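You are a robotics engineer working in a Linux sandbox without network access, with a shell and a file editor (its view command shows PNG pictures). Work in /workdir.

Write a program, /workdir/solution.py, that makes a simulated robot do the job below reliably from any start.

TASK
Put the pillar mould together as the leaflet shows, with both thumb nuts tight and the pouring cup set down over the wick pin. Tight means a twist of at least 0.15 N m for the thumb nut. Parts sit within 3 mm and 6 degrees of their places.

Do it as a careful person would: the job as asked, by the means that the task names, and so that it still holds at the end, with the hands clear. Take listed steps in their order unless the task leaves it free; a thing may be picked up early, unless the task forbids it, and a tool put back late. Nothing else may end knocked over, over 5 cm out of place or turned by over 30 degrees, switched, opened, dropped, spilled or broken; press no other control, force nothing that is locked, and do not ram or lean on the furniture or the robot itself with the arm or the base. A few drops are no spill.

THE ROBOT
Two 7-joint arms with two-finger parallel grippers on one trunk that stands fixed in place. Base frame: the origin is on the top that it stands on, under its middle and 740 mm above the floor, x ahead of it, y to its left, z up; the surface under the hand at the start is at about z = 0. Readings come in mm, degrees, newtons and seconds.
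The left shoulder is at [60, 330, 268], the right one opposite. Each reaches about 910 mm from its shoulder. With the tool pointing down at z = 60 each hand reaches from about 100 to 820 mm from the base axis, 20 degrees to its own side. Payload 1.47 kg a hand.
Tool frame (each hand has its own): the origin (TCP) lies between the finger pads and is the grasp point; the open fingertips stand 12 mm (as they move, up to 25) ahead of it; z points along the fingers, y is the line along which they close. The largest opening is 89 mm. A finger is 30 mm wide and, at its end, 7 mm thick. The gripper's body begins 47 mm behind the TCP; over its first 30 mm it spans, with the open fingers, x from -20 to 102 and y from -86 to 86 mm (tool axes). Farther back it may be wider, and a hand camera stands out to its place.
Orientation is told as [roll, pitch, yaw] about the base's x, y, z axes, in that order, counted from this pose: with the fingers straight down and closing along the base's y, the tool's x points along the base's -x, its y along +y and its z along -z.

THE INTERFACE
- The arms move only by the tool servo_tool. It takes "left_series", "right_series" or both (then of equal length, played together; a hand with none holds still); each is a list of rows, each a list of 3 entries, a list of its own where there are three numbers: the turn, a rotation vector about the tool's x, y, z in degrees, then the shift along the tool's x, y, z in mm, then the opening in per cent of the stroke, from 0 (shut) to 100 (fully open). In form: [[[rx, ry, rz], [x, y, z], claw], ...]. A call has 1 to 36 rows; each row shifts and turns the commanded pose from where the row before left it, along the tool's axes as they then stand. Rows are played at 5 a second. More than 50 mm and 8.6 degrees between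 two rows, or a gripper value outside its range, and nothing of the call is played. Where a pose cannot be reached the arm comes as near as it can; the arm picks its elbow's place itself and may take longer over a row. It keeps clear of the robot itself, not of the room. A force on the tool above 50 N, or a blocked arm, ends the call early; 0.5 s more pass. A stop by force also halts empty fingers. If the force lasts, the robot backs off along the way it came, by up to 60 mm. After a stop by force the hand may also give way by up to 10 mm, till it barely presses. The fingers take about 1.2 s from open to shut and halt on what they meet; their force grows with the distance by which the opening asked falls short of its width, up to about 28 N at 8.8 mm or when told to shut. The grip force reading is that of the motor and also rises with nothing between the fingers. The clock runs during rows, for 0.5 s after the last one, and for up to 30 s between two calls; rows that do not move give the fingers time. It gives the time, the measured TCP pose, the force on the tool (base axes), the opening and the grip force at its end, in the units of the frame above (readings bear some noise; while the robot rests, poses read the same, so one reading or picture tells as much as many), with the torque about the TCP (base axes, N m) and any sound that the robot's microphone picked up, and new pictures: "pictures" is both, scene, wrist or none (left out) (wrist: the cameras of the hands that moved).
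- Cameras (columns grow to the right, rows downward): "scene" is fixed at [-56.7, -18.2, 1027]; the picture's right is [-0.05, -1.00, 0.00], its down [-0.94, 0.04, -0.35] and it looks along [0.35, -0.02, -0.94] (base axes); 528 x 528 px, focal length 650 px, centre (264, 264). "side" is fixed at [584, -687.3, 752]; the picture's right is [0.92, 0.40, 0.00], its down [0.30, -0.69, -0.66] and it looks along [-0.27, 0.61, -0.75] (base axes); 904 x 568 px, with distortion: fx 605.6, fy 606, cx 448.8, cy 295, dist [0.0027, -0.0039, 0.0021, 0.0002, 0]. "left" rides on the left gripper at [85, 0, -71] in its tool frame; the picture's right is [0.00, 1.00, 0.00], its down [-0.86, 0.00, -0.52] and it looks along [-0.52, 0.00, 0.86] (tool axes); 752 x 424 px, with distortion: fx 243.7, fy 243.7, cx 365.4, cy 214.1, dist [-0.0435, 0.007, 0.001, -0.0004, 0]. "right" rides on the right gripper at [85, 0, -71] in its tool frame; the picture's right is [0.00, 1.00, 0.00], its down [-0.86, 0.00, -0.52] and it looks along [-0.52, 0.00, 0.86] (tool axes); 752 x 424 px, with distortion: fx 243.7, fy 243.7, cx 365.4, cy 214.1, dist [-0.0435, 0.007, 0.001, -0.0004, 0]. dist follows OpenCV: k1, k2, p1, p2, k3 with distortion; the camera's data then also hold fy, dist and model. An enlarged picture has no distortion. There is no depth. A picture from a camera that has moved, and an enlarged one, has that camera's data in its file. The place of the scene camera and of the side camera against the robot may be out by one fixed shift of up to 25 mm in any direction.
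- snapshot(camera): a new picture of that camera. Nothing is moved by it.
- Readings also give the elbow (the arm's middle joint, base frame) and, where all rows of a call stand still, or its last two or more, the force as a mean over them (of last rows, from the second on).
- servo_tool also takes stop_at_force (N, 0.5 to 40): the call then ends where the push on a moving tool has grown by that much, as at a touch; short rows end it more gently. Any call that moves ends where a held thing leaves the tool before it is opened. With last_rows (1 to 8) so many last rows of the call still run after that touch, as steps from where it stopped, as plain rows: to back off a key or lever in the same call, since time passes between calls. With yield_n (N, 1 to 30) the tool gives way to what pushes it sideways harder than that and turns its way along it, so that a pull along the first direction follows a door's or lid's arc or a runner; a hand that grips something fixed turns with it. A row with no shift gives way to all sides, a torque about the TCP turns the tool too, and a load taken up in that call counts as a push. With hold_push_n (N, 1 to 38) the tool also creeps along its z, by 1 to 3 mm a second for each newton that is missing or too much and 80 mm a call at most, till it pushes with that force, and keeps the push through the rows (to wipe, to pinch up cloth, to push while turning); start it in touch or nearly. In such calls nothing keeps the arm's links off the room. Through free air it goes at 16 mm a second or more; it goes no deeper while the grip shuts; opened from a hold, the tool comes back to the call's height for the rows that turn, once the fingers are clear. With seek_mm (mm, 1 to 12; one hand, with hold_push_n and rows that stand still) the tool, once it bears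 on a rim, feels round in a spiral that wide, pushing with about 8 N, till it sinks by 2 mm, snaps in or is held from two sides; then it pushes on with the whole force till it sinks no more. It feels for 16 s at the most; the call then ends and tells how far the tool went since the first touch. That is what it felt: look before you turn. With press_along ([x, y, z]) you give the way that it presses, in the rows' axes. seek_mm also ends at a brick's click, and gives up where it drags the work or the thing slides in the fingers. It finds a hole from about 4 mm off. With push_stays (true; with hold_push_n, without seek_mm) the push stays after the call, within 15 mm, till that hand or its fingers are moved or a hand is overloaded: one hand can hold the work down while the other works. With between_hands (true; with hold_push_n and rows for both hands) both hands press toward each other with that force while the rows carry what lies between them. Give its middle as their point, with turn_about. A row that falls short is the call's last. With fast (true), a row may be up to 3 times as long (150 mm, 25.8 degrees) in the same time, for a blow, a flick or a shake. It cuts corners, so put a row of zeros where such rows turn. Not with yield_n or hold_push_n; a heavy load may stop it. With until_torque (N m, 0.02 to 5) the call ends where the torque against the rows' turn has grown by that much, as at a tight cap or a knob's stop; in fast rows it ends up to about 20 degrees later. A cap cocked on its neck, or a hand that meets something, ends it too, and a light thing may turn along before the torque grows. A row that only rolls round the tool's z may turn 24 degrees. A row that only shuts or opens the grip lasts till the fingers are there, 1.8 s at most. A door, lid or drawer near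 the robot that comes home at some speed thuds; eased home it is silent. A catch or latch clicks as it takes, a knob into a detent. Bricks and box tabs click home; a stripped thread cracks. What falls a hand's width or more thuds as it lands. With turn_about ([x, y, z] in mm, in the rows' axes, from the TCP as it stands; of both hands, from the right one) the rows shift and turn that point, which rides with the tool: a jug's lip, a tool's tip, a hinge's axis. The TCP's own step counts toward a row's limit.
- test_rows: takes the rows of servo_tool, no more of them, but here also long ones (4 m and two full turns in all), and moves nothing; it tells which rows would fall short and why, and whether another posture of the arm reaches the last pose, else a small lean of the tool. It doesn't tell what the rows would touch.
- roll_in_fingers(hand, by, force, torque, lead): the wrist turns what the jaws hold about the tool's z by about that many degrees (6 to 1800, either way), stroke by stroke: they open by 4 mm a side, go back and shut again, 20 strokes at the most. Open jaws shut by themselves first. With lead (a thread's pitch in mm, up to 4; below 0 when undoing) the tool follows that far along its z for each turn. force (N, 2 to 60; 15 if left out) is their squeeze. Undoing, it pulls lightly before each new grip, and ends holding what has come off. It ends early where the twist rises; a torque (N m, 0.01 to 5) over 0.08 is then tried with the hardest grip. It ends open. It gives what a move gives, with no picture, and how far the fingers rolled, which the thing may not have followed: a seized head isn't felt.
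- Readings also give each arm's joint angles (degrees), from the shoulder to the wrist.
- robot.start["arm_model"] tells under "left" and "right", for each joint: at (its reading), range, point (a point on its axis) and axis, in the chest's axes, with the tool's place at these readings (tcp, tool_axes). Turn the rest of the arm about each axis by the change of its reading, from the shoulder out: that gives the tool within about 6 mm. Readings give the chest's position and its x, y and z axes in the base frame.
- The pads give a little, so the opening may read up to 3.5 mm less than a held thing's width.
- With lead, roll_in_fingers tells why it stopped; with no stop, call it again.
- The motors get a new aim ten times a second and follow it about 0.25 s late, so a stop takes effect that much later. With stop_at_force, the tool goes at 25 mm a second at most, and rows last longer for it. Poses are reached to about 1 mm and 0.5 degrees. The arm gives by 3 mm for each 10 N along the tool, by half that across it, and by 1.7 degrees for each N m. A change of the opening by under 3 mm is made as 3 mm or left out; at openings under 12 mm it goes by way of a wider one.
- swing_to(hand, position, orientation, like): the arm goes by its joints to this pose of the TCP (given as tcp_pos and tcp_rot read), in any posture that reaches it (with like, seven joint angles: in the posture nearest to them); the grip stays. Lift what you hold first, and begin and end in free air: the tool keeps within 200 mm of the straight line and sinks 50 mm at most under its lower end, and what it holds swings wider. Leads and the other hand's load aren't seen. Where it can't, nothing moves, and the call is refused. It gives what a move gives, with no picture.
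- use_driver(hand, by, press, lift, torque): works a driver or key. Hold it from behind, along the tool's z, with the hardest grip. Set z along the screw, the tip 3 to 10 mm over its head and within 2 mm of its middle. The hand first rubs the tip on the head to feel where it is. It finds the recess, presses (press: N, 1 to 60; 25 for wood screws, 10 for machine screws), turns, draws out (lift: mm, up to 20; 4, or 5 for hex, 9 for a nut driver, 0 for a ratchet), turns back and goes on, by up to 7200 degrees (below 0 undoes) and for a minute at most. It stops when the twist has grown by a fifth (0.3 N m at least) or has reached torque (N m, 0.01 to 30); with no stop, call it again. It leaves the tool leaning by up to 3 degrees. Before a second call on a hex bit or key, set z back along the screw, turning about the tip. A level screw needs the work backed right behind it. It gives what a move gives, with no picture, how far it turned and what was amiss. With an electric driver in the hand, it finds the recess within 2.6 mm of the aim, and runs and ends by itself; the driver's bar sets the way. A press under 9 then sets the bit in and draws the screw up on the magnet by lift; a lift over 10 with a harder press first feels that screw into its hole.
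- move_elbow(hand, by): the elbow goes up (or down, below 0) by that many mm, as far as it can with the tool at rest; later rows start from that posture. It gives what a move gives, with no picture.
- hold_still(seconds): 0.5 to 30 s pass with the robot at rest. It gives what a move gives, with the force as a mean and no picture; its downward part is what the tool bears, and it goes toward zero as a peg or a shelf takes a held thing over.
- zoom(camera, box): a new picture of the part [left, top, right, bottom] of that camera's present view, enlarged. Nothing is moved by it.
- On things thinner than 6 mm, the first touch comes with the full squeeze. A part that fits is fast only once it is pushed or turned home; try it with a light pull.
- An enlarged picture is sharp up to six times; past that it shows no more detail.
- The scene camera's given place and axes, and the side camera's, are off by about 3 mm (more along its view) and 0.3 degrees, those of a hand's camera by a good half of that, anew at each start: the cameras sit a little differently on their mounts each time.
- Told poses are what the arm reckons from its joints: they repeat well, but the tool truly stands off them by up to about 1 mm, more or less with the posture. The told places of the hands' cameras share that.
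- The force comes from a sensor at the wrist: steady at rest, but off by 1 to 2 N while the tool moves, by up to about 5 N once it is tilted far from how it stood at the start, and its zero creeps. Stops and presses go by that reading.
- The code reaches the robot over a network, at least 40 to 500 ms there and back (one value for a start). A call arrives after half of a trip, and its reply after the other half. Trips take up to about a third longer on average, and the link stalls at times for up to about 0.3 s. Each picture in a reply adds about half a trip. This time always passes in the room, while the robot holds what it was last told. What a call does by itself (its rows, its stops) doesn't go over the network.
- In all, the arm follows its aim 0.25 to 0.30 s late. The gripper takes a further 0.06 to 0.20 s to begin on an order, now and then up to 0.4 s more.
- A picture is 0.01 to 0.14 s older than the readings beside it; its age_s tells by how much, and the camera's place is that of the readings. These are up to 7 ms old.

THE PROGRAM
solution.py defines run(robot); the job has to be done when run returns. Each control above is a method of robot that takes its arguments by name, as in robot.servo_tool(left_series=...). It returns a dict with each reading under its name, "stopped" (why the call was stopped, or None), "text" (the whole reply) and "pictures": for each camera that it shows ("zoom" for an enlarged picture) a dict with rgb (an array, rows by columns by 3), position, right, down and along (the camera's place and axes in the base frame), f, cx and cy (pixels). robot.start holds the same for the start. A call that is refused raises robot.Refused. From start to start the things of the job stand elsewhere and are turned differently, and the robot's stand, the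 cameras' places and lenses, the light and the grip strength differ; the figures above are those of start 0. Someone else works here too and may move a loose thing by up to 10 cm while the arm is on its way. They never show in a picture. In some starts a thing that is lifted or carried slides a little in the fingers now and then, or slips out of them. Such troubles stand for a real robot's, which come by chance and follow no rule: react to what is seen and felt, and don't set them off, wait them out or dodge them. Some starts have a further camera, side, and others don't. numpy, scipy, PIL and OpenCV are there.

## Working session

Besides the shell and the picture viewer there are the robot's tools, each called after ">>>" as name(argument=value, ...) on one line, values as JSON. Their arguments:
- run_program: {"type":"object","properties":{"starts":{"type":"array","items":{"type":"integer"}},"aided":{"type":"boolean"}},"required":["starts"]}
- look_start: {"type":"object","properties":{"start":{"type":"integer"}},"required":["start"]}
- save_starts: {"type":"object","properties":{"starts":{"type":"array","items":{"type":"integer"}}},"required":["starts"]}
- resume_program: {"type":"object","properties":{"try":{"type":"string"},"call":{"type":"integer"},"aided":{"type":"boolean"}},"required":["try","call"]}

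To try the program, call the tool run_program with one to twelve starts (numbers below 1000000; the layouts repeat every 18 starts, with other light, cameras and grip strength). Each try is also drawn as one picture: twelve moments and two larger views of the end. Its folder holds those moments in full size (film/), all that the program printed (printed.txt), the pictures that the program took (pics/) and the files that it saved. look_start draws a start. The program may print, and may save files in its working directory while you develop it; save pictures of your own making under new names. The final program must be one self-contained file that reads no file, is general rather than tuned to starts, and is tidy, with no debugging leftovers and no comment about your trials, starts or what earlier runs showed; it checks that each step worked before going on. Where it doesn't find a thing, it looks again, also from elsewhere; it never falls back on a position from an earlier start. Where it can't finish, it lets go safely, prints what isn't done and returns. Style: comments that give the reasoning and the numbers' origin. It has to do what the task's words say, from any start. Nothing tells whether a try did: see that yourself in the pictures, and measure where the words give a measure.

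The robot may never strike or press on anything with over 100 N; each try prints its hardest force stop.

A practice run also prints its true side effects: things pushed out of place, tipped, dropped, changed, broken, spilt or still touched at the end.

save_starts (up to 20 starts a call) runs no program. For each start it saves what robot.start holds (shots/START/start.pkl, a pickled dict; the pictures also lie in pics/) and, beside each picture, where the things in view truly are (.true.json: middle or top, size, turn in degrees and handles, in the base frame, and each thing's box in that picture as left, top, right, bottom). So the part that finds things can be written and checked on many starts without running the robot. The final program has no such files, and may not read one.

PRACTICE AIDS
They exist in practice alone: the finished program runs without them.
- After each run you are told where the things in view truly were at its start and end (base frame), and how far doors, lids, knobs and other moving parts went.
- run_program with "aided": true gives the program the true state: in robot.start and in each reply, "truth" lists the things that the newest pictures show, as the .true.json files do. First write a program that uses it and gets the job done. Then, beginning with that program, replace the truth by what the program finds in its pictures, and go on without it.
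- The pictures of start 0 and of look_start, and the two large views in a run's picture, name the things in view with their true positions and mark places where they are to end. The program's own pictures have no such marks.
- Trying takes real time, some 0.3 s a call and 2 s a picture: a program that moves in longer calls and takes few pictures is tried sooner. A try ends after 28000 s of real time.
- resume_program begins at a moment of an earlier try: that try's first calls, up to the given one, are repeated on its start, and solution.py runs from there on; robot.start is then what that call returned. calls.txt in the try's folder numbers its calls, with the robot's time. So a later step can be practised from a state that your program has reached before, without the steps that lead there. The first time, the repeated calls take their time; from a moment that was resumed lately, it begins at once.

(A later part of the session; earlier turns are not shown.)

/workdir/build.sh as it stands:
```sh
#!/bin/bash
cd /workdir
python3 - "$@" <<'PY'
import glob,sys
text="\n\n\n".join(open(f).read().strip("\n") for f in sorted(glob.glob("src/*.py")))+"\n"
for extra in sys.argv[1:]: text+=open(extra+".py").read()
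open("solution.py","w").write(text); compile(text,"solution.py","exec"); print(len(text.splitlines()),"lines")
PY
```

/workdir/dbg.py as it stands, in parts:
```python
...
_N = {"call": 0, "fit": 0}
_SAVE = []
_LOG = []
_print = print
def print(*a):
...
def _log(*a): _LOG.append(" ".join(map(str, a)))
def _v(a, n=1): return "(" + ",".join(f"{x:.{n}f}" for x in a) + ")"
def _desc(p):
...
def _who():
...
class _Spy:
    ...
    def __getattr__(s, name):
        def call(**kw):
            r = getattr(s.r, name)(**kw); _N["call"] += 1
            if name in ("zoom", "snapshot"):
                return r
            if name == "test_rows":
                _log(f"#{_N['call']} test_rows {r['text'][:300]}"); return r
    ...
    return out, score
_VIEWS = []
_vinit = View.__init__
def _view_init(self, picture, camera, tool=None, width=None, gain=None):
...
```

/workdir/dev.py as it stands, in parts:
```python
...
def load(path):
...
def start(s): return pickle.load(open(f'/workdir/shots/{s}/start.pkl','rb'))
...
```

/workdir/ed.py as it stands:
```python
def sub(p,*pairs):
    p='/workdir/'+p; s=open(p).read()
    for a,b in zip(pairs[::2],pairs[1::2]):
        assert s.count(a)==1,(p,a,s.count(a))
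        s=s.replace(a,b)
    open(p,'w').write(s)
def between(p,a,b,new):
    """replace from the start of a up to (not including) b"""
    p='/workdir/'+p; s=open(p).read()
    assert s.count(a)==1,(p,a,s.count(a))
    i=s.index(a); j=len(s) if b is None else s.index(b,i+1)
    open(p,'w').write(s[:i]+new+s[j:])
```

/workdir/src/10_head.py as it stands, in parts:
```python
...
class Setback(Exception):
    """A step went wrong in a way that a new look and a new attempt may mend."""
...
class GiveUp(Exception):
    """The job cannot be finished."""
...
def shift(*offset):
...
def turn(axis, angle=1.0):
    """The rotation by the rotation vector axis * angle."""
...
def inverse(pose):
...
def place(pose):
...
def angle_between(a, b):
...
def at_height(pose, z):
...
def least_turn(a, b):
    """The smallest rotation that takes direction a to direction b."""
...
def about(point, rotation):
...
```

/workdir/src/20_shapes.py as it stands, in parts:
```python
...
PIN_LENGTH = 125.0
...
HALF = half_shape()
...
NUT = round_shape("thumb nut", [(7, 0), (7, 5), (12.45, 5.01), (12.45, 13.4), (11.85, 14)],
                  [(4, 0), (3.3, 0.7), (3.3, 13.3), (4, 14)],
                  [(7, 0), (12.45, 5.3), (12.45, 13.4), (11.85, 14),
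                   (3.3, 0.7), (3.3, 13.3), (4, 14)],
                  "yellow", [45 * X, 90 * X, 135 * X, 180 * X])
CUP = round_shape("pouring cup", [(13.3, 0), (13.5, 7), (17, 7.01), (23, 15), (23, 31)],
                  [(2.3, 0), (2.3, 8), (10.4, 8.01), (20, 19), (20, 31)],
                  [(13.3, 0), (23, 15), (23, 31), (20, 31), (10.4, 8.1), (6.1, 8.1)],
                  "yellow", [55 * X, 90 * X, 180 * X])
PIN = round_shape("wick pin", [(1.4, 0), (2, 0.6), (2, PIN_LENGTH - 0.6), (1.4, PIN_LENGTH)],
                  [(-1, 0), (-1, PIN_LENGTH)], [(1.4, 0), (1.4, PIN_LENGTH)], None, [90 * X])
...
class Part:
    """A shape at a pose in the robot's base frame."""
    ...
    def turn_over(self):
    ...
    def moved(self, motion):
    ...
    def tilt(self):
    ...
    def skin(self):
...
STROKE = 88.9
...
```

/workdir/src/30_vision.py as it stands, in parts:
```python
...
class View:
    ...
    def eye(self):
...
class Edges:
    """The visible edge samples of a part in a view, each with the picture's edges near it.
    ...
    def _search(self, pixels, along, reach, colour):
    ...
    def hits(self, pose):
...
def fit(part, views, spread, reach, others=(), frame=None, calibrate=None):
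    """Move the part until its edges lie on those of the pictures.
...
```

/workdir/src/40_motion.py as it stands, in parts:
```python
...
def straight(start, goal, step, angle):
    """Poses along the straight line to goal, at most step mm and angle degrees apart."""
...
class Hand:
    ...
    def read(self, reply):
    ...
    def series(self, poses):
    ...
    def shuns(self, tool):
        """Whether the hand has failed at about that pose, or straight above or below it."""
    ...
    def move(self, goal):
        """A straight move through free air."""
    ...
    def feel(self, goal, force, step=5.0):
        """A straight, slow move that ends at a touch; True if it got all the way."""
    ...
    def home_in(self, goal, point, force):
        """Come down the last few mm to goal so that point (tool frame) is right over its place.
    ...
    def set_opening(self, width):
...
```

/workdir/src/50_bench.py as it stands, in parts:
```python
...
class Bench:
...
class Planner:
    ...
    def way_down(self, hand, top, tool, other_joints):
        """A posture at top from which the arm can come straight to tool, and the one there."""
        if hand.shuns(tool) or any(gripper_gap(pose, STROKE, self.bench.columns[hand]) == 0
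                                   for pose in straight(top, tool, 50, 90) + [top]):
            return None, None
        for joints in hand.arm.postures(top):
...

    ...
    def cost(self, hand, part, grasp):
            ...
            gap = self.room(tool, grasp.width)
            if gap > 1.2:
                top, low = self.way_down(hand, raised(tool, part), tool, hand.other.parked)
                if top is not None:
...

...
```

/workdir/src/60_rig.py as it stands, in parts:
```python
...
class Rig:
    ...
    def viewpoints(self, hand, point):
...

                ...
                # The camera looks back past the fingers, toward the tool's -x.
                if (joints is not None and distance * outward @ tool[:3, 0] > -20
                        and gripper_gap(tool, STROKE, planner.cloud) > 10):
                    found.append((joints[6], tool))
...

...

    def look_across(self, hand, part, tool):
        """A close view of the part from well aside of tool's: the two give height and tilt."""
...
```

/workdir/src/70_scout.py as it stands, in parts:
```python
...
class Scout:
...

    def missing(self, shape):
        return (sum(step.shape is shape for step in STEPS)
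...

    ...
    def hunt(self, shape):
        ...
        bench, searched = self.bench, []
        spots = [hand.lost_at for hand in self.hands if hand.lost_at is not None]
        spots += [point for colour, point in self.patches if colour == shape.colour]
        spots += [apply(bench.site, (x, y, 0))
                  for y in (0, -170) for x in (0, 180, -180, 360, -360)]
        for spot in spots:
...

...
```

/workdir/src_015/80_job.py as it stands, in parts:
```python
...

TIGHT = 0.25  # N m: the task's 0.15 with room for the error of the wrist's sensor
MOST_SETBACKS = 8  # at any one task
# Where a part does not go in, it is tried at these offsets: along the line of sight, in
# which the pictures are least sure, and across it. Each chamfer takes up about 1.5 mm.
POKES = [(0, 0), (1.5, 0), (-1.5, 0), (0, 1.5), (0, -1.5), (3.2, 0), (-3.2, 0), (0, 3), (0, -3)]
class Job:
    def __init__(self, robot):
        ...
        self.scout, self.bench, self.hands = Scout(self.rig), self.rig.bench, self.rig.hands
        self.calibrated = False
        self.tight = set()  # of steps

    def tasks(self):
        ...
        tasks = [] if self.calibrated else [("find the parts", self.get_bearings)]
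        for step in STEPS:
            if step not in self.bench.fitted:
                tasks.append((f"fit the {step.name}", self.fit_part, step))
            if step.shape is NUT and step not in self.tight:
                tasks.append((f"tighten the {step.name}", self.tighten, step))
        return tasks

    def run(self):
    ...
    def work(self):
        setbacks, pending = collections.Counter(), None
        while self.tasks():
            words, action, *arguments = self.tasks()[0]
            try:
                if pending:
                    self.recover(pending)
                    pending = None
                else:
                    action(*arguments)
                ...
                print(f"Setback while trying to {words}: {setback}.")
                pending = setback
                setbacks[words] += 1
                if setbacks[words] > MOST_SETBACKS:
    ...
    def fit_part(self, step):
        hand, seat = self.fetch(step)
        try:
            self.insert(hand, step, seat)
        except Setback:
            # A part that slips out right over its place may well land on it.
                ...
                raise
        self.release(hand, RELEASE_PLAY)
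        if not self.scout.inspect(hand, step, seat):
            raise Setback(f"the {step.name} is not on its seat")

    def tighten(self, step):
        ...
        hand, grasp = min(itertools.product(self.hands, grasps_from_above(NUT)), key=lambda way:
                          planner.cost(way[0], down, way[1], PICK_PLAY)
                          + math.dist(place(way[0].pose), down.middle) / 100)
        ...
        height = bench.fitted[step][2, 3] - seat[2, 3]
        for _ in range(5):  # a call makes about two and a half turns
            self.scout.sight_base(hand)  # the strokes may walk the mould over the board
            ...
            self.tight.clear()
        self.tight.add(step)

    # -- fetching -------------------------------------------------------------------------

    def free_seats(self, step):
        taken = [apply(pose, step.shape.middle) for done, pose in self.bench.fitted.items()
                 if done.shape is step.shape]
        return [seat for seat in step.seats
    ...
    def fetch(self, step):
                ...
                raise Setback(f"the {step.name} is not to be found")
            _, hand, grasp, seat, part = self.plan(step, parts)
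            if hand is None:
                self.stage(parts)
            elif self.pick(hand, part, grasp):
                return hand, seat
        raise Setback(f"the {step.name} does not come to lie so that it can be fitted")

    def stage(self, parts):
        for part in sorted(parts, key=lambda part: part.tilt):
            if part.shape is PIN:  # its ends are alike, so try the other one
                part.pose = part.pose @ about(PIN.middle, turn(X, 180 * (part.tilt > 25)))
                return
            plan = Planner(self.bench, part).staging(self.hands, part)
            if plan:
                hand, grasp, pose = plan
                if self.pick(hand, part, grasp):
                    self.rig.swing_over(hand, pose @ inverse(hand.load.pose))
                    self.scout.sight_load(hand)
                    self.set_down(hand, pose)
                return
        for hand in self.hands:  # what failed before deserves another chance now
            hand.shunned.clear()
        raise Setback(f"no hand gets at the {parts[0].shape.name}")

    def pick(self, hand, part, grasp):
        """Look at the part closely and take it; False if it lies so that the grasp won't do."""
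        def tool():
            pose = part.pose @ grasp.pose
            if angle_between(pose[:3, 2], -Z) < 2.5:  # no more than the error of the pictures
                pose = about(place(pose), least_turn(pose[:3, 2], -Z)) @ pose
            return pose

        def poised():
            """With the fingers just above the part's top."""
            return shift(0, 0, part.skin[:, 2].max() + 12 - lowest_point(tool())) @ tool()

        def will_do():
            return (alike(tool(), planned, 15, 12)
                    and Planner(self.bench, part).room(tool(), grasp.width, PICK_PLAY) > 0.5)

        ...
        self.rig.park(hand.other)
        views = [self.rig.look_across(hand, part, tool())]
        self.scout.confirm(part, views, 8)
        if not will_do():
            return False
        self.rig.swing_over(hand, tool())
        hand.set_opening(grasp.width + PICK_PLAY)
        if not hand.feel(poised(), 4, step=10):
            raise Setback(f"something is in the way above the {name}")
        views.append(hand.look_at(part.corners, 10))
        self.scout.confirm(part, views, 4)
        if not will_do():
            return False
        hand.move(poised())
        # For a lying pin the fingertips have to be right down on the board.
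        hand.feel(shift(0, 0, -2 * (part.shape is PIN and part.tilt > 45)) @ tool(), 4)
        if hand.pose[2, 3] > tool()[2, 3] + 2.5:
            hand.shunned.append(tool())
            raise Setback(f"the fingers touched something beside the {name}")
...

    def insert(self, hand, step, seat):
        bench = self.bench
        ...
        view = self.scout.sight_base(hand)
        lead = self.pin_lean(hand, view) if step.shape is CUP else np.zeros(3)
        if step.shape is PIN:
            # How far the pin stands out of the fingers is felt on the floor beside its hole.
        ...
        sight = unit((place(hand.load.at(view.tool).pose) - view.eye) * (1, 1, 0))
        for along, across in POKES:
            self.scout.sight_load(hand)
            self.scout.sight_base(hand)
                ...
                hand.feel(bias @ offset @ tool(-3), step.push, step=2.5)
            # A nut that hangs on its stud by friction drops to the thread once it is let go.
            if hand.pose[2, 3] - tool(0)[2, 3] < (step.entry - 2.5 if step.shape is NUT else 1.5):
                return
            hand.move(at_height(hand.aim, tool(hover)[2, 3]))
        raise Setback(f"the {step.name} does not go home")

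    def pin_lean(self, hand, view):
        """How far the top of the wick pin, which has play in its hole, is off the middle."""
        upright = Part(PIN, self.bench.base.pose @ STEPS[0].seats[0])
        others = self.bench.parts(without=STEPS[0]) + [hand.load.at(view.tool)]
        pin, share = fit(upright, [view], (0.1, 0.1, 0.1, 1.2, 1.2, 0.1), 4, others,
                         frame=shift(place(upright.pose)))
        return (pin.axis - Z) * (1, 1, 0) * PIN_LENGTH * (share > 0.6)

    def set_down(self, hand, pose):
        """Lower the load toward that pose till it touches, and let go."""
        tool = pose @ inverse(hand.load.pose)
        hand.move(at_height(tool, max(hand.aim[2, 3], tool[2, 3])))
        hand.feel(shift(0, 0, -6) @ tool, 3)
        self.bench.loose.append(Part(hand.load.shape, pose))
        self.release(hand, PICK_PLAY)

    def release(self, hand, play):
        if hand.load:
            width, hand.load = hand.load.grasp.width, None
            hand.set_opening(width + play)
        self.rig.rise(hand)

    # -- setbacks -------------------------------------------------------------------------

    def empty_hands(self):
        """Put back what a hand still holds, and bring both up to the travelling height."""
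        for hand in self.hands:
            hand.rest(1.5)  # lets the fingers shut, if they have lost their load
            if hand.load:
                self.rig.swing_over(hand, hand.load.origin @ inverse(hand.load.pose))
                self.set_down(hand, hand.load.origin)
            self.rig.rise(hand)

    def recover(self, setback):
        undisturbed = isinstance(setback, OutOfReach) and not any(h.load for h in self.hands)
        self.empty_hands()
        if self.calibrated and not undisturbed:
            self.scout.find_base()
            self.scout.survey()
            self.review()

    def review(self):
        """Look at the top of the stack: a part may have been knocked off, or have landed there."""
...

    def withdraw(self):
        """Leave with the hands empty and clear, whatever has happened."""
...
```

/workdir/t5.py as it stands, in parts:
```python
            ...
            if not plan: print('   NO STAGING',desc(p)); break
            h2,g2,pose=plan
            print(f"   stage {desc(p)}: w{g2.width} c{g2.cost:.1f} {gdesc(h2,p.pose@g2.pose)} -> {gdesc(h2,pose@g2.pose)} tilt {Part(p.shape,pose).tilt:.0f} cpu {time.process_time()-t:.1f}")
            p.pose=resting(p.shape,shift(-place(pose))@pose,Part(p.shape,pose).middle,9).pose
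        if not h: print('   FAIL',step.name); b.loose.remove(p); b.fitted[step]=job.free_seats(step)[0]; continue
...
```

```bash
cd /workdir && cat > e.py <<'E'
from ed import *
J='src/80_job.py'
sub(J,'''TIGHT = 0.25  # N m: the task's 0.15 with room for the error of the wrist's sensor''',
'''TIGHT = 0.21  # N m: the task's 0.15 with room for the sensor's error; much more makes the pads slip''',
'''        self.calibrated = False
''','''        self.calibrated = False
        self.unsure = False  # whether things may have moved since they were last looked over
''',
'''        setbacks, pending = collections.Counter(), None
''','''        setbacks, mending = collections.Counter(), False
''',
'''                if pending:
                    self.recover(pending)
                    pending = None
''','''                if mending:
                    self.recover()
                    mending = False
''',
'''                pending = setback
''','''                mending = True
                self.unsure |= (not isinstance(setback, OutOfReach)
                                or any(hand.load for hand in self.hands))
''',
'''        hand, seat = self.fetch(step)
        try:
            self.insert(hand, step, seat)
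''','''        lean = self.scout.sight_pin() if step.shape is CUP else None
        hand, seat = self.fetch(step)
        try:
            self.insert(hand, step, seat, lean)
''',
'''        self.release(hand, RELEASE_PLAY)
        if not self.scout.inspect(hand, step, seat):
            raise Setback(f"the {step.name} is not on its seat")
''','''        self.release(hand)
        if not self.scout.inspect(hand, step, seat):
            raise Setback(f"the {step.name} is not on its seat")
''',
'''        for step in STEPS:
            if step not in self.bench.fitted:
                tasks.append((f"fit the {step.name}", self.fit_part, step))
            if step.shape is NUT and step not in self.tight:
                tasks.append((f"tighten the {step.name}", self.tighten, step))
        return tasks
''','''        for step in STEPS:
            if step not in self.bench.fitted:
                tasks.append((f"fit the {step.name}", self.fit_part, step))
            if step.shape is NUT and step not in self.tight:
                tasks.append((f"tighten the {step.name}", self.tighten, step))
        return tasks + ([] if self.checked else [("check the wick pin", self.check_pin)])
''',
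'''        self.calibrated = False
''','''        self.calibrated = self.checked = False
''',
'planner.cost(way[0], down, way[1], PICK_PLAY)','planner.cost(way[0], down, way[1])',
'for _ in range(5):  # a call','for _ in range(8):  # a call',
'''        self.tight.add(step)
''','''        self.tight.add(step)

    def check_pin(self):
        """The cup slides on the wick pin, and must not have drawn it up."""
        self.scout.sight_pin()
        self.checked = True
''')
between(J,'''            _, hand, grasp, seat, part = self.plan(step, parts)
''','''        def will_do():''','''            _, hand, grasp, seat, part = self.plan(step, parts)
            if hand is None and step.shape is PIN and part.tilt > 70:  # its ends are alike
                part.turn_over()
                _, hand, grasp, seat, part = self.plan(step, parts)
            if hand is None:
                self.stage(parts)
            elif self.pick(hand, part, grasp):
                return hand, seat
        raise Setback(f"the {step.name} does not come to lie so that it can be fitted")

    def stage(self, parts):
        for part in sorted(parts, key=lambda part: part.tilt):
            plan = Planner(self.bench, part).staging(self.hands, part)
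            if plan:
                hand, grasp, goal = plan
                if self.pick(hand, part, grasp):
                    self.set_down(hand, goal.pose, settled(goal))
                return
        for hand in self.hands:  # what failed before deserves another chance now
            hand.shunned.clear()
        raise Setback(f"no hand gets at the {parts[0].shape.name}")

    def pick(self, hand, part, grasp):
        """Look at the part closely and take it; False if it lies so that the grasp won't do."""
        def tool(back=0.0):
            pose = part.pose @ grasp.pose
            if angle_between(pose[:3, 2], -Z) < 2.5:  # no more than the error of the pictures
                pose = about(place(pose), least_turn(pose[:3, 2], -Z)) @ pose
            return pose @ shift(0, 0, -back)

        def poised():
            """Above the part's top, from where the fingers come down and then go straight in."""
            gap = lowest_point(tool(RUN_UP)) - part.skin[:, 2].max()
            return shift(0, 0, max(0, 12 - gap)) @ tool(RUN_UP)

''')
sub(J,'room(tool(), grasp.width, PICK_PLAY) > 0.5','room(tool(), grasp.width) > 0.5',
'''        views = [self.rig.look_across(hand, part, tool())]
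        self.scout.confirm(part, views, 8)
        if not will_do():
''','''        views = [self.rig.look_across(hand, part, tool())]
        if not (self.scout.confirm(part, views, 8) and will_do()):
''',
'''        hand.set_opening(grasp.width + PICK_PLAY)
        if not hand.feel(poised()''','''        hand.set_opening(grasp.width + PLAY)
        if not hand.feel(poised()''',
'''        self.scout.confirm(part, views, 4)
        if not will_do():
''','''        if not (self.scout.confirm(part, views, 4) and will_do()):
''',
'''        # For a lying pin the fingertips have to be right down on the board.
        hand.feel(shift(0, 0, -2 * (part.shape is PIN and part.tilt > 45)) @ tool(), 4)
        if hand.pose[2, 3] > tool()[2, 3] + 2.5:
''','''        if hand.feel(tool(RUN_UP), 4):
            # For a lying pin the fingertips have to be right down on the board.
            hand.feel(shift(0, 0, -2 * (part.shape is PIN and part.tilt > 80)) @ tool(), 4)
        if math.dist(place(hand.pose), place(tool())) > 3:
''',
'''            hand.set_opening(grasp.width + PICK_PLAY)
            raise''','''            hand.set_opening(grasp.width + PLAY)
            raise''',
'def insert(self, hand, step, seat):','def insert(self, hand, step, seat, lean):',
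'''        lead = self.pin_lean(hand, view) if step.shape is CUP else np.zeros(3)
''','',
'''MOST_SETBACKS = 8  # at any one task
''','''MOST_SETBACKS = 8  # at any one task
RUN_UP = 20.0  # the fingers go this far along their own length to a part, and from it
''')
between(J,'''        for along, across in POKES:
''','''    # -- setbacks''','''        # A nut that hangs on its stud by friction drops to the thread once it is let go.
        gates = [(step.entry, 0, step.entry - 2.5 if step.shape is NUT else 1.5, np.eye(4))]
        if step.shape is CUP:
            # Over the pin's top first. From then on it stays on the pin, or it would draw it out.
            gates = [(step.entry, step.entry - 10, 1.5, shift(lean)), (7, 0, 1.5, np.eye(4))]
        for entry, end, tolerance, lead in gates:
            for along, across in POKES:
                self.scout.sight_load(hand)
                self.scout.sight_base(hand)
                offset = lead @ shift(along * sight + across * np.cross(Z, sight))
                bias = hand.home_in(offset @ tool(entry + 1.5), place(hand.load.pose), step.push)
                if bias is not None:
                    hand.feel(bias @ offset @ tool(end - 3), step.push, step=2.5)
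                if hand.pose[2, 3] < tool(end + tolerance)[2, 3]:
                    break
                hand.move(at_height(hand.aim, tool(entry + 7.5)[2, 3]))
            else:
                raise Setback(f"the {step.name} does not go home")

    def set_down(self, hand, pose, result):
        """Lower the load toward that pose till it touches, and let go."""
        tool = pose @ inverse(hand.load.pose)
        self.rig.swing_over(hand, tool)
        hand.feel(shift(0, 0, -6) @ tool, 3)
        self.bench.loose.append(result)
        self.release(hand)

    def release(self, hand):
        if hand.load:
            width, hand.load = hand.load.grasp.width, None
            hand.set_opening(width + PLAY)
            hand.feel(hand.aim @ shift(0, 0, -RUN_UP - 10), 8, step=10)
        self.rig.rise(hand)

''')
between(J,'''            hand.rest(1.5)  # lets''','''    def withdraw''','''            if hand.load:
                origin = Part(hand.load.shape, hand.load.origin)
                self.set_down(hand, origin.pose, origin)
            self.rig.rise(hand)

    def recover(self):
        """Look everything over: a part may have landed on its seat, or knocked another one off."""
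        self.empty_hands()
        scout, fitted = self.scout, self.bench.fitted
        if self.calibrated and self.unsure:
            scout.find_base()
            scout.survey()
            done = [step for step in STEPS if step in fitted]
            for step in [step for step in STEPS if step not in fitted][:1]:
                for seat in self.free_seats(step)[:1 + (step.shape is HALF)]:
                    if scout.missing(step.shape):
                        scout.inspect(scout.look_over_mould(), step, seat)
                if scout.missing(step.shape):
                    scout.hunt(step.shape)
            for step in done:
                if step.shape is done[-1].shape and not step.shape.is_round:
                    scout.inspect(scout.look_over_mould(), step, fitted[step])
        self.unsure = False

''')
S='src/70_scout.py'
sub(S,'''    def missing(self, shape):''','''    def look_over_mould(self):
        """Bring the nearer hand to where it sees the mould well, unless one is there."""
        middle = self.bench.base.middle
        hand = min(self.hands, key=lambda hand: math.dist(place(hand.pose), middle))
        if math.dist(place(hand.pose), (*middle[:2], 195)) > 70 or hand.pose[2, 2] > -0.95:
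            self.rig.park(hand.other)
            self.rig.go_across(hand, middle, hand.pose)
        return hand

    def sight_pin(self):
        """How far the top of the wick pin, which has play in its hole, is off the middle."""
        bench, hand = self.bench, self.look_over_mould()
        first, first_base = self.sight_base(hand), bench.base.pose
        self.rig.go_across(hand, bench.base.middle, hand.pose)
        views = [first, self.sight_base(hand)]
        first.told = bench.base.pose @ inverse(first_base) @ first.told  # now both agree on the base
        foot, others = place(bench.in_mould(STEPS[0]).pose), bench.parts(without=STEPS[0])
        pin, _ = max((fit(Part(PIN, shift(foot) @ turn(X, a) @ turn(Y, b)), views,
                          (0.1, 0.1, 0.1, 0.7, 0.7, 0.1), 1.8, others, frame=shift(foot))
                      for a, b in itertools.product((0, 1.2, -1.2), repeat=2)),
                     key=lambda result: result[1])
        drawn, _ = fit(pin.moved(shift(HOLE_DEPTH * pin.axis)), views, (1, 1, 1, 1, 1, 0.1), 1.8,
                       others)
        edges = [Edges(drawn, view, others, 0.7, False) for view in views]
        beyond = np.concatenate([e.hits(drawn.pose)[e.local[:, 2] > PIN_LENGTH - 11] for e in edges])
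        if beyond.sum() > 0.75 * max(len(beyond), 20):
            bench.fitted.pop(STEPS[0])
            raise GiveUp("the wick pin has been drawn out of its hole")
        return (pin.axis - Z) * (1, 1, 0) * PIN_LENGTH

    def missing(self, shape):''',
'''        spots = [hand.lost_at for hand in self.hands if hand.lost_at is not None]
''','''        spots = [hand.lost_at for hand in self.hands if hand.lost_at is not None]
        for hand in self.hands:
            hand.lost_at = None
''')
R='src/60_rig.py'
between(R,'    def look_across(self',None,'''    def go_across(self, hand, point, tool):
        """Go where the point is seen from well aside of tool's camera."""
        for pose in sorted(self.viewpoints(hand, point), key=lambda pose: abs(
                angle_between(pose[:3, 0], tool[:3, 0] - tool[:3, 2]) - 75)):
            with contextlib.suppress(OutOfReach):
                return self.travel(hand, pose)

    def look_across(self, hand, part, tool):
        """A close view of the part that, together with one from tool, gives height and tilt."""
        self.go_across(hand, part.middle, tool)
        return hand.look_at(part.corners, 15)
''')
sub(R,'''                if (joints is not None and distance * outward @ tool[:3, 0] > -20
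''','''                if (joints is not None and not hand.shuns(tool)
                        and distance * outward @ tool[:3, 0] > -20
''')
sub('src/50_bench.py','''        if hand.shuns(tool) or any(gripper_gap(pose, STROKE, self.bench.columns[hand]) == 0
                                   for pose in straight(top, tool, 50, 90) + [top]):
''','''        if any(gripper_gap(pose, STROKE, self.bench.columns[hand]) == 0
               for pose in straight(top, tool, 50, 90) + [top]):
''','            if gap > 1.2:\n','            if gap > 1.2 and not hand.shuns(tool):\n')
E
python3 e.py && grep -n "PICK_PLAY\|RELEASE_PLAY" src/*.py; sed -i 's/h2,g2,pose=plan/h2,g2,goal=plan; pose=goal.pose/; s/p.pose=resting(p.shape,shift(-place(pose))@pose,Part(p.shape,pose).middle,9).pose/p.pose=settled(goal).pose/' t5.py; time python3 t5.py $(seq 0 17) 2>&1 | cut -c1-200
```

```text
start 0 [363. -70.   9.]
start 1 [363.  30.   9.]
   stage thumb nut mid [ 540.   -253.     10.79] yaw 96.00 tilt 55.00 axis [0.81 0.09 0.57]: w25.4 c2.1 r at [ 546. -252.   35.] lean 10 x6 -> r at [ 443. -151.   38.] lean 45 x90 tilt 0 cpu 1.3
start 2 [313.  80.   9.]
   stage mould half mid [252. 414.  49.] yaw -14.00 tilt 0.00 axis [0. 0. 1.]: w22 c0.1 l at [271. 409.  78.] lean 15 x166 -> l at [433. 444.  78.] lean 15 x-90 tilt 0 cpu 2.2
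start 3 [363.  80.   9.]
   stage mould half mid [250. 321.  49.] yaw -33.00 tilt 0.00 axis [0. 0. 1.]: w50 c0.1 r at [249. 320.  77.] lean 15 x57 -> r at [ 483. -263.   77.] lean 15 x-90 tilt 0 cpu 1.5
start 4 [363.  80.   9.]
   stage mould half mid [159. 262.  11.] yaw 56.00 tilt 90.00 axis [ 0.83 -0.56  0.  ]: w50 c4.3 r at [191. 240.  27.] lean 45 x146 -> r at [271. 263.  87.] lean 45 x-135 tilt 0 cpu 1.5
start 5 [363.  80.   9.]
   stage mould half mid [240. 387.  49.] yaw -125.00 tilt 0.00 axis [0. 0. 1.]: w22 c0.1 l at [251. 403.  78.] lean 15 x55 -> l at [462. 425.  78.] lean 15 x-0 tilt 0 cpu 2.5
start 6 [ 363. -120.    9.]
start 7 [363. -70.   9.]
start 8 [313.  30.   9.]
start 9 [363.  30.   9.]
   stage mould half mid [257. 357.  49.] yaw 119.00 tilt 0.00 axis [0. 0. 1.]: w50 c0.1 l at [258. 358.  77.] lean 15 x29 -> l at [385. 375.  77.] lean 15 x-0 tilt 0 cpu 2.1
start 10 [363.  30.   9.]
   stage mould half mid [234.  50.  20.] yaw 162.00 tilt 90.00 axis [0.31 0.95 0.  ]: w50 c4.3 l at [246.  87.  36.] lean 45 x-108 -> l at [475. 267.  87.] lean 45 x45 tilt 0 cpu 0.9
start 11 [313.  30.   9.]
   stage mould half mid [193. 333.  49.] yaw -169.00 tilt 0.00 axis [0. 0. 1.]: w22 c0.6 l at [214. 337.  77.] lean 30 x11 -> l at [308. 330.  77.] lean 30 x45 tilt 0 cpu 2.3
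start 12 [363.  80.   9.]
start 13 [ 363. -120.    9.]
start 14 [313.  80.   9.]
   stage mould half mid [185. 273.  49.] yaw -46.00 tilt 0.00 axis [0. 0. 1.]: w22 c0.1 r at [198. 259.  78.] lean 15 x-46 -> r at [413. 286.  78.] lean 15 x-90 tilt 0 cpu 4.2
  second mould half cost 6.2 gc 0.0 l at [419. 305.  89.] lean 0 x-0 -> l at [330.  80. 107.] lean 0 x0 cpu 4.2
start 15 [313.  80.   9.]
   stage mould half mid [149.  13.  11.] yaw -15.00 tilt 90.00 axis [-0.26 -0.97  0.  ]: w56 c3.0 l at [154.  32.  33.] lean 0 x75 -> l at [433. 305.  42.] lean 0 x-0 tilt 90 cpu 1.6
   stage mould half mid [413. 305.  20.] yaw -90.00 tilt 90.00 axis [-1.  0.  0.]: w50 c3.6 l at [379. 305.  40.] lean 30 x-0 -> l at [427. 319.  83.] lean 60 x45 tilt 0 cpu 3.1
  second mould half cost 6.4 gc 0.0 l at [417. 309.  89.] lean 0 x-135 -> l at [296.  80. 107.] lean 0 x-0 cpu 3.1
start 16 [313. -20.   9.]
start 17 [313. -70.   9.]
real	1m23.040s
user	1m21.774s
sys	0m0.308s
```

```bash
cd /workdir && cat > e.py <<'E'
from ed import *
sub('dbg.py','''            if name in ("zoom", "snapshot"):
''','''            if name in ("zoom", "snapshot"):
                for t in r.get("truth") or []: _TRUTH[t["name"]] = [u for u in r["truth"] if u["name"] == t["name"]]
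''','_SAVE = []\n','_SAVE = []\n_TRUTH = {}\n',
'''_VIEWS = []
''','''_search = search
def search(shape, views, known, centre, radius):
    t = _time.process_time(); out = _search(shape, views, known, centre, radius)
    _N["fit"] += 1
    truth = [(u["centre"], u["yaw"], u["tilt"]) for u in _TRUTH.get(shape.name, [])]
    _log(f"   fit{_N['fit']} SEARCH {shape.name} at {_v(centre,0)} r{radius:.0f} {len(views)} views {len(out)} guesses cpu {_time.process_time()-t:.1f} truth {truth}")
    first = out[0].pose if out else shift(centre)
    _SAVE.append(dict(n=_N["fit"], who="search", shape=shape.name, pose=first, out=first, share=0, centre=centre, radius=radius, truth=truth,
                      others=[(o.shape.name, o.pose) for o in known], views=[(v._id, v.camera.fix.copy(), v.camera.fix.copy()) for v in views]))
    return out
_note = Scout.note
def _note2(self, part):
    n = len(self.bench.loose); _note(self, part)
    _log(f"   {'NOTED' if len(self.bench.loose) > n else 'not noted'} {_who()} {_desc(part)} truth {[(u['centre'], u['yaw'], u['tilt']) for u in _TRUTH.get(part.shape.name, [])]}")
Scout.note = _note2
_staging = Planner.staging
def _staging2(self, hands, part):
    t = _time.process_time(); plan = _staging(self, hands, part)
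    _log(f"   STAGING {_desc(part)} -> " + (f"{plan[0].name} w{plan[1].width} c{plan[1].cost:.1f} {_desc(plan[2])}" if plan else "none") + f" cpu {_time.process_time()-t:.0f}")
    _N["fit"] += 1
    _SAVE.append(dict(n=_N["fit"], who="staging", shape=part.shape.name, pose=part.pose, out=part.pose, views=[], others=[(o.shape.name, o.pose) for o in self.bench.parts(without=part)]))
    return plan
Planner.staging = _staging2
_VIEWS = []
''')
E
python3 e.py; cat > drop.py <<'E'


# ======== practice only: let parts fall, to exercise the recovery ========
DROPS = {"top plate": 1, "clamp collar": 1}
exec(open("/workdir/drops.txt").read()) if False else None
_RNG = []
def _fall(job, hand, way):
    rng = _RNG[0]
    tilt = turn(X, rng.uniform(-1, 1) * {"top plate": 40, "clamp collar": 30}.get(hand.load.shape.name, 15)) @ turn(Y, rng.uniform(-12, 12))
    goal = shift(0, 0, 12) @ hand.aim @ tilt
    try: hand.move(goal)
    except OutOfReach: pass
    poses = straight(hand.aim, shift(way) @ hand.aim, 30, 7); poses = poses + [poses[-1]] * 6
    key, rows = list(hand.series(poses).items())[0]
    for row in rows[max(0, len(rows) - 8):-4]: row[2] = min(100, (hand.load.grasp.width + 25) / 0.889)
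    print(f"DROP {hand.load.shape.name} at {place(poses[-1]).round()}")
    hand.aim = poses[-1]
    hand.read(hand.robot.servo_tool(**{key: rows}))
    hand.rest(1.5)
_insert = Job.insert
def _insert2(self, hand, step, seat, lean):
    if not _RNG: _RNG.append(np.random.default_rng(int(self.robot.start["pictures"]["left"]["rgb"].sum())))
    rng = _RNG[0]; name = step.shape.name
    if rng.random() < DROPS.get(name, 0):
        DROPS[name] = max(0, DROPS[name] - 1) if DROPS[name] >= 1 else 0
        if rng.random() < OVER_MOULD:
            self.rig.swing_over(hand, self.bench.base.pose @ seat @ inverse(hand.load.pose))
            _fall(self, hand, np.r_[rng.uniform(-25, 25, 2), 0])
        else:
            self.rig.rise(hand)
            _fall(self, hand, (self.bench.base.middle - place(hand.aim)) * (1, 1, 0) * rng.uniform(0, 0.5))
    return _insert(self, hand, step, seat, lean)
Job.insert = _insert2
OVER_MOULD = 0.5
E
sed -i '/^exec(open/d' drop.py
cat > D <<'E'
#!/bin/bash
# D '{"top plate":1}' over_mould : build with forced drops
cd /workdir; sed -i "s/^DROPS = .*/DROPS = $1/; s/^OVER_MOULD = .*/OVER_MOULD = ${2:-0.5}/" drop.py; ./build.sh dbg drop
E
chmod +x D; ./D '{"top plate":1,"clamp collar":1,"pouring cup":1}'
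```

```text
2425 lines
```

>>> run_program(starts=[0,7], aided=true)

```text
start 0: the program ran to its end; ended at 1463 s after 800 calls; force stops 0; side effects: none; picture: runs/016_start0/film.png
truly, at the start (base frame, mm): wick pin middle [413.0, 80.0, 75.0], turned -90.0 degrees; mould half middle [295.0, 269.0, 49.0], turned 142.0 degrees; mould half middle [234.0, -104.0, 49.0], turned -166.0 degrees; clamp collar middle [298.0, -290.0, 21.0], turned -90.0 degrees; top plate middle [403.0, -290.0, 21.0], turned -90.0 degrees; pouring cup middle [461.0, 184.0, 25.0], turned 28.0 degrees; thumb nut middle [457.0, -33.0, 16.0], turned 145.0 degrees; thumb nut middle [491.0, -408.0, 16.0], turned 124.0 degrees; pillar mould leaflet middle [646.0, -57.0, 133.0], turned -90.0 degrees; mould base middle [363.0, -70.0, 70.0], turned -90.0 degrees; grey work board middle [373.0, -70.0, 17.0], turned -90.0 degrees
truly, at the end (base frame, mm): wick pin middle [363.0, -70.0, 75.0], turned -121.0 degrees; mould half middle [351.0, -70.0, 67.0], turned 90.0 degrees; mould half middle [374.0, -71.0, 67.0], turned -90.0 degrees; clamp collar middle [362.0, -70.0, 71.0], turned -90.0 degrees; top plate middle [363.0, -70.0, 111.0], turned -90.0 degrees; pouring cup middle [363.0, -71.0, 124.0], turned -105.0 degrees; thumb nut middle [363.0, -14.0, 122.0], turned -117.0 degrees; thumb nut middle [363.0, -126.0, 122.0], turned 135.0 degrees
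Setback while trying to fit the wick pin: the wick pin is not on its seat.
DROP clamp collar at [ 316. -250.  204.]
Setback while trying to fit the clamp collar: the clamp collar has slipped out of the fingers.
DROP top plate at [ 400. -271.  204.]
Setback while trying to fit the top plate: the top plate has slipped out of the fingers.
DROP pouring cup at [430. 103. 214.]
Setback while trying to fit the pouring cup: the pouring cup has slipped out of the fingers.
Setback while trying to fit the pouring cup: the pouring cup has slipped out of the fingers.
Setback while trying to fit the pouring cup: the pouring cup does not go home.
The mould is put together, both nuts are tight and the cup is on.
cpu 55 pictures 217 calls 800

start 7: the program ran to its end; ended at 1011 s after 576 calls; force stops 0; side effects: none; picture: runs/016_start7/film.png
truly, at the start (base frame, mm): wick pin middle [413.0, 80.0, 75.0], turned -90.0 degrees; mould half middle [221.0, -116.0, 49.0], turned -45.0 degrees; mould half middle [230.0, 19.0, 49.0], turned -17.0 degrees; clamp collar middle [298.0, -290.0, 21.0], turned -90.0 degrees; top plate middle [403.0, -290.0, 21.0], turned -90.0 degrees; pouring cup middle [368.0, 150.0, 25.0], turned -46.0 degrees; thumb nut middle [506.0, -34.0, 16.0], turned 52.0 degrees; thumb nut middle [410.0, -403.0, 16.0], turned 47.0 degrees; pillar mould leaflet middle [640.0, -70.0, 133.0], turned -90.0 degrees; mould base middle [363.0, -70.0, 70.0], turned -90.0 degrees; grey work board middle [373.0, -70.0, 17.0], turned -90.0 degrees
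truly, at the end (base frame, mm): wick pin middle [363.0, -70.0, 75.0], turned -100.0 degrees; mould half middle [351.0, -70.0, 67.0], turned 90.0 degrees; mould half middle [374.0, -70.0, 67.0], turned -90.0 degrees; clamp collar middle [363.0, -70.0, 71.0], turned -90.0 degrees; top plate middle [363.0, -69.0, 111.0], turned -90.0 degrees; pouring cup middle [362.0, -69.0, 124.0], turned -78.0 degrees; thumb nut middle [363.0, -126.0, 122.0], turned -59.0 degrees; thumb nut middle [363.0, -14.0, 122.0], turned 90.0 degrees
DROP clamp collar at [355. -76. 204.]
Setback while trying to fit the clamp collar: the clamp collar is not on its seat.
DROP top plate at [ 393. -234.  204.]
Setback while trying to fit the top plate: the top plate has slipped out of the fingers.
DROP pouring cup at [384. -73. 214.]
Setback while trying to fit the pouring cup: the pouring cup is not on its seat.
The mould is put together, both nuts are tight and the cup is on.
cpu 48 pictures 165 calls 576
```

```bash
cd /workdir && ./L 16_0 . 170 | grep -B14 "wick pin is not on" | cut -c1-170; for s in 0 7; do echo == $s; ./L 16_$s "DROP|Setback|NOTED|not noted|SEARCH|STAGING|examine|sight_pin.*xx" 215 | awk '/DROP/{f=1} f' | grep -v "NOTED recognise"; done
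```

```text
   fit21 sight_base<insert mould base (362.87,-70.41,69.50) yaw -90.15 tilt 0.01 share 0.95 moved (0.2,-0.3,-0.0) (0.0,-0.0,0.0)
#74 t122 feel<home_in L (362.7,-70.0,150.2) (0.2,0.5,179.7) F(0.1,0.4,0.0) Tz-0.02 w4.0 stop=4
#75 t123 feel<home_in L (362.4,-69.9,148.1) (0.2,0.5,-179.8) F(0.0,0.6,-0.2) Tz-0.01 w4.0 stop=4
#76 t124 feel<home_in L (362.6,-70.0,146.1) (0.2,0.5,179.7) F(0.1,0.4,-0.1) Tz-0.01 w4.0 stop=4
#77 t126 feel<home_in L (363.7,-70.1,144.2) (0.3,0.5,179.8) F(0.1,0.3,0.0) Tz-0.01 w4.0 stop=4
#78 t128 feel<insert L (363.2,-70.1,127.0) (0.3,0.5,179.7) F(0.3,0.2,0.5) Tz-0.01 w4.0 stop=4 TOUCH
#79 t130 set_opening<release L (363.2,-70.0,126.9) (0.2,0.5,179.7) F(0.0,0.0,-0.2) Tz-0.01 w14.1
#80 t132 feel<release L (362.6,-69.7,157.6) (0.3,0.5,179.7) F(0.2,0.3,-0.2) Tz-0.02 w14.1 stop=8
#81 t133 move<rise L (362.8,-69.9,192.8) (0.3,0.5,179.7) F(0.1,0.2,0.0) Tz-0.02 w14.1
   fit22 sight_base<inspect mould base (362.93,-70.22,69.50) yaw -90.16 tilt 0.02 share 0.96 moved (0.1,0.2,-0.0) (0.0,-0.0,-0.0)
   fit23 inspect<fit_part wick pin (362.33,-68.04,74.42) yaw 89.85 tilt 2.17 share 0.91 moved (-1.1,-0.1,-0.0) (-2.1,0.5,-0.0)
   fit24 inspect<fit_part wick pin (362.59,-68.08,74.39) yaw 89.84 tilt 2.16 share 0.89 moved (-0.6,-0.2,-0.1) (-2.2,0.2,-0.0)
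   fit25 inspect<fit_part wick pin (362.59,-68.11,73.49) yaw 89.84 tilt 2.18 share 0.93 moved (-0.3,2.1,-1.0) (-2.2,0.3,-0.0)
   NOTED inspect<fit_part wick pin (362.59,-68.11,73.49) yaw 89.84 tilt 2.18 truth [([363.0, -68.0, 75.0], -90.0, 2)]
Setback while trying to fit the wick pin: the wick pin is not on its seat.
== 0
DROP clamp collar at [ 316. -250.  204.]
Setback while trying to fit the clamp collar: the clamp collar has slipped out of the fingers.
   NOTED glimpse<find_coloured clamp collar (319.83,-240.02,16.92) yaw -104.67 tilt 9.69 truth [([320.0, -240.0, 17.0], -105.0, 9)]
DROP top plate at [ 400. -271.  204.]
Setback while trying to fit the top plate: the top plate has slipped out of the fingers.
   NOTED glimpse<find_grey top plate (426.01,-264.35,20.18) yaw 81.40 tilt 6.04 truth [([426.0, -264.0, 20.0], -99.0, 12)]
DROP pouring cup at [430. 103. 214.]
Setback while trying to fit the pouring cup: the pouring cup has slipped out of the fingers.
   NOTED glimpse<find_coloured pouring cup (443.33,141.62,24.90) yaw 0.00 tilt 0.04 truth [([443.0, 142.0, 25.0], 40.0, 0)]
Setback while trying to fit the pouring cup: the pouring cup has slipped out of the fingers.
   NOTED glimpse<find_coloured pouring cup (442.80,140.79,24.83) yaw 0.01 tilt 0.06 truth [([443.0, 141.0, 25.0], 47.0, 0)]
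Setback while trying to fit the pouring cup: the pouring cup does not go home.
== 7
DROP clamp collar at [355. -76. 204.]
Setback while trying to fit the clamp collar: the clamp collar is not on its seat.
   not noted glimpse<find_coloured clamp collar (372.92,-81.07,13.13) yaw 178.78 tilt 0.00 truth [([365.0, -58.0, 134.0], -92.0, 9)]
   fit62 SEARCH clamp collar at (354,-76,40) r125 3 views 8 guesses cpu 1.2 truth [([365.0, -58.0, 134.0], -92.0, 9)]
   fit63 examine<hunt clamp collar (364.35,-57.79,135.64) yaw 87.96 tilt 0.88 share 0.47 moved (-0.4,-0.3,0.9) (0.1,0.9,0.3)
   fit64 examine<hunt clamp collar (365.00,-57.80,134.34) yaw 87.98 tilt 9.39 share 0.91 moved (0.3,-0.3,-0.4) (0.2,-1.3,0.2)
   fit65 examine<hunt clamp collar (365.47,-58.35,137.08) yaw -92.37 tilt 179.01 share 0.55 moved (0.1,0.9,-0.1) (0.5,0.8,-0.6)
   fit66 examine<hunt clamp collar (365.00,-57.80,134.34) yaw -92.01 tilt 170.68 share 0.97 moved (-0.4,1.4,-2.8) (-1.4,-5.3,-0.1)
   fit67 examine<hunt clamp collar (364.99,-57.80,134.34) yaw 88.00 tilt 170.68 share 0.97 moved (-0.4,-0.7,1.9) (3.3,-15.7,-2.8)
   fit68 examine<hunt clamp collar (363.91,-57.75,134.64) yaw 88.01 tilt 179.61 share 0.52 moved (-1.0,-1.6,-0.6) (-0.3,0.2,-2.9)
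   fit69 examine<hunt clamp collar (364.99,-57.80,134.34) yaw 88.00 tilt 170.68 share 0.97 moved (0.1,-1.7,-0.9) (-2.4,5.9,-2.7)
   fit70 examine<hunt clamp collar (364.35,-57.79,135.54) yaw -92.00 tilt 0.99 share 0.46 moved (-0.3,1.3,1.5) (0.1,1.0,1.5)
   fit71 examine<hunt clamp collar (365.00,-57.80,134.34) yaw -92.02 tilt 9.39 share 0.91 moved (0.3,1.3,0.3) (1.9,8.4,1.3)
   fit72 examine<hunt clamp collar (364.06,-57.74,134.38) yaw 88.24 tilt 179.87 share 0.48 moved (-0.4,-0.5,1.8) (-0.1,0.1,-0.9)
   fit73 examine<hunt clamp collar (365.00,-57.80,134.34) yaw 88.00 tilt 170.68 share 0.97 moved (0.5,-0.6,1.8) (-8.7,-0.4,-0.5)
   fit74 examine<hunt clamp collar (365.00,-57.80,134.34) yaw 88.00 tilt 170.68 share 0.97 moved (3.3,-0.0,8.8) (-6.5,-25.8,1.3)
   fit75 examine<hunt clamp collar (364.20,-57.74,134.88) yaw -91.90 tilt 1.24 share 0.47 moved (-0.1,1.0,3.0) (-0.2,1.2,1.6)
   fit76 examine<hunt clamp collar (365.00,-57.80,134.34) yaw -92.02 tilt 9.40 share 0.91 moved (0.7,0.9,2.5) (-4.3,4.6,1.9)
   NOTED examine<hunt clamp collar (364.99,-57.80,134.34) yaw 88.00 tilt 9.32 truth [([365.0, -58.0, 134.0], -92.0, 9)]
DROP top plate at [ 393. -234.  204.]
Setback while trying to fit the top plate: the top plate has slipped out of the fingers.
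   NOTED glimpse<find_grey top plate (397.53,-297.39,22.62) yaw 91.27 tilt 0.25 truth [([399.0, -301.0, 21.0], -89.0, 0)]
DROP pouring cup at [384. -73. 214.]
Setback while trying to fit the pouring cup: the pouring cup is not on its seat.
   NOTED glimpse<find_coloured pouring cup (262.02,-88.89,25.07) yaw -0.00 tilt 0.05 truth [([262.0, -89.0, 25.0], -176.0, 0)]
```

```bash
cd /workdir && ./L 16_0 . 150 | awk '/DROP pouring/{f=1} f' | grep -E "sight_pin|TOUCH|Setback|set_opening<(pick|read|rel)|STOP" | grep -v "sight_base" | awk '/sight_pin/{n++; if(n%10!=0 && n%10!=1) next} {print}' | cut -c1-150 | head -70; ./L 16_0 "roll<" 300 | cut -c1-20,100-260
```

```text
#557 t1129 set_opening<read L (430.1,102.2,214.1) (14.8,10.6,-147.3) F(1.1,1.0,0.1) Tz-0.11 w55.7
Setback while trying to fit the pouring cup: the pouring cup has slipped out of the fingers.
   fit162 sight_pin<fit_part wick pin (362.39,-69.93,74.51) yaw 0.00 tilt 0.30 share 0.42 moved (-0.0,0.0,0.0) (-0.2,-0.2,0.0)
   fit171 sight_pin<fit_part wick pin (364.82,-71.08,90.15) yaw 0.01 tilt 1.91 share 0.63 moved (-0.0,-0.0,0.7) (-0.1,0.2,0.0)
#584 t1170 set_opening<pick L (443.9,141.4,192.7) (-0.1,0.0,-119.9) F(0.7,0.3,0.2) Tz-0.03 w55.7
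#591 t1184 set_opening<pick L (444.0,140.8,42.2) (-0.1,0.0,-119.9) F(1.1,0.7,0.1) Tz-0.03 w45.2
#592 t1186 feel<pick L (443.5,141.1,72.0) (0.1,0.0,-119.9) F(0.7,0.6,-0.3) Tz-0.03 w26.4 stop=15 STOP  the held thing left the tool; the commanded pos
#593 t1188 set_opening<read L (443.5,141.1,72.1) (0.0,0.0,-119.9) F(0.7,0.5,-0.1) Tz-0.04 w55.7
Setback while trying to fit the pouring cup: the pouring cup has slipped out of the fingers.
   fit179 sight_pin<fit_part wick pin (362.57,-70.89,74.49) yaw -0.00 tilt 0.69 share 0.63 moved (-0.0,-0.0,-0.0) (0.7,-0.1,0.0)
   fit188 sight_pin<fit_part wick pin (364.71,-71.00,89.45) yaw 0.01 tilt 1.96 share 0.71 moved (-0.1,0.0,0.0) (0.0,0.2,0.0)
#619 t1223 set_opening<pick L (443.4,140.6,193.1) (0.1,0.1,-120.1) F(0.7,0.6,0.2) Tz-0.03 w55.7
#626 t1238 set_opening<pick L (443.7,140.1,42.3) (0.2,0.1,-120.1) F(0.6,0.4,0.5) Tz-0.02 w44.5
#651 t1270 feel<insert L (362.5,-71.1,138.6) (0.2,0.1,90.0) F(1.1,0.2,1.0) Tz-0.03 w44.1 stop=4 TOUCH
#660 t1279 feel<insert L (362.6,-69.9,138.4) (-0.2,-0.2,89.9) F(0.5,0.5,1.2) Tz-0.04 w44.1 stop=4 TOUCH
#669 t1289 feel<insert L (362.8,-71.6,138.7) (0.3,-0.2,89.9) F(0.4,0.7,0.9) Tz-0.03 w44.1 stop=4 TOUCH
#678 t1298 feel<insert L (361.8,-70.6,138.8) (-0.2,0.0,90.1) F(2.4,0.7,1.3) Tz-0.03 w44.1 stop=4 TOUCH
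#687 t1307 feel<insert L (363.7,-70.6,138.7) (-0.1,0.0,90.0) F(0.4,0.5,1.2) Tz-0.01 w44.1 stop=4 TOUCH
#696 t1317 feel<insert L (362.9,-68.5,139.8) (0.3,0.1,89.6) F(0.5,-0.6,1.5) Tz-0.02 w44.1 stop=4 TOUCH
#705 t1326 feel<insert L (362.7,-73.9,140.4) (-0.2,0.1,90.1) F(0.8,0.3,1.5) Tz-0.03 w44.1 stop=4 TOUCH
#714 t1336 feel<insert L (359.7,-71.0,140.3) (0.3,-0.3,89.5) F(0.8,0.4,1.2) Tz-0.03 w44.1 stop=4 TOUCH
#723 t1346 feel<insert L (365.7,-70.8,140.4) (-0.4,0.3,90.1) F(0.5,0.5,1.1) Tz-0.02 w44.1 stop=4 TOUCH
Setback while trying to fit the pouring cup: the pouring cup does not go home.
#729 t1362 feel<set_down L (443.8,139.9,32.6) (0.0,0.1,-120.1) F(-0.3,0.7,1.5) Tz-0.03 w44.1 stop=3 TOUCH
#730 t1363 set_opening<release L (443.8,139.9,32.6) (0.0,0.1,-120.1) F(0.2,0.5,0.6) Tz-0.03 w56.4
   fit239 sight_pin<fit_part wick pin (362.98,-70.64,74.50) yaw 0.00 tilt 0.60 share 0.62 moved (0.0,-0.0,0.0) (0.5,0.3,0.0)
   fit248 sight_pin<fit_part wick pin (364.75,-70.72,89.18) yaw 0.01 tilt 1.89 share 0.75 moved (-0.1,0.0,-0.3) (0.1,0.2,-0.0)
#757 t1403 set_opening<pick L (443.9,139.7,192.6) (-0.1,0.1,-120.2) F(0.3,0.2,1.1) Tz-0.03 w56.0
#764 t1416 set_opening<pick L (444.1,139.5,43.5) (-0.1,0.1,-120.2) F(0.3,0.7,1.3) Tz-0.02 w44.5
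#789 t1447 feel<insert L (362.4,-71.2,142.2) (-1.6,-0.1,89.9) F(0.5,1.0,2.2) Tz-0.03 w44.5 stop=4 TOUCH
#790 t1449 set_opening<release L (362.4,-71.2,142.1) (-1.6,-0.2,89.9) F(0.3,1.0,1.5) Tz-0.03 w55.7
   fit261 sight_pin<check_pin wick pin (362.52,-70.70,74.50) yaw 0.00 tilt 0.11 share 0.97 moved (0.0,-0.0,-0.0) (0.1,0.1,0.0)
   fit270 sight_pin<check_pin wick pin (362.38,-70.75,89.97) yaw -0.00 tilt 0.50 share 0.48 moved (-0.2,-0.0,0.5) (-0.1,0.4,0.0)
#450 t730 roll<tight torq=0.21 lead=1.0 ['fingers rolled: 1120.0', 'strokes: 7']
#455 t797 roll<tight torq=0.21 lead=1.0 ['fingers rolled: 930.0', 'strokes: 6']
#460 t826 roll<tight00 torq=0.21 lead=1.0 STOP the twist at the wrist rose to the torque asked for ['fingers rolled: 131.0', 'strokes: 3']
#508 t957 roll<tight torq=0.21 lead=1.0 ['fingers rolled: 1120.0', 'strokes: 7']
#513 t1024 roll<tigh torq=0.21 lead=1.0 ['fingers rolled: 900.0', 'strokes: 6']
#518 t1053 roll<tigh0 torq=0.21 lead=1.0 STOP the twist at the wrist rose to the torque asked for ['fingers rolled: 131.0', 'strokes: 3']
#530 t1081 roll<tigh1800 torq=0.21 lead=1.0 STOP the twist at the wrist rose to the torque asked for ['fingers rolled: 1.0', 'strokes: 2']
```

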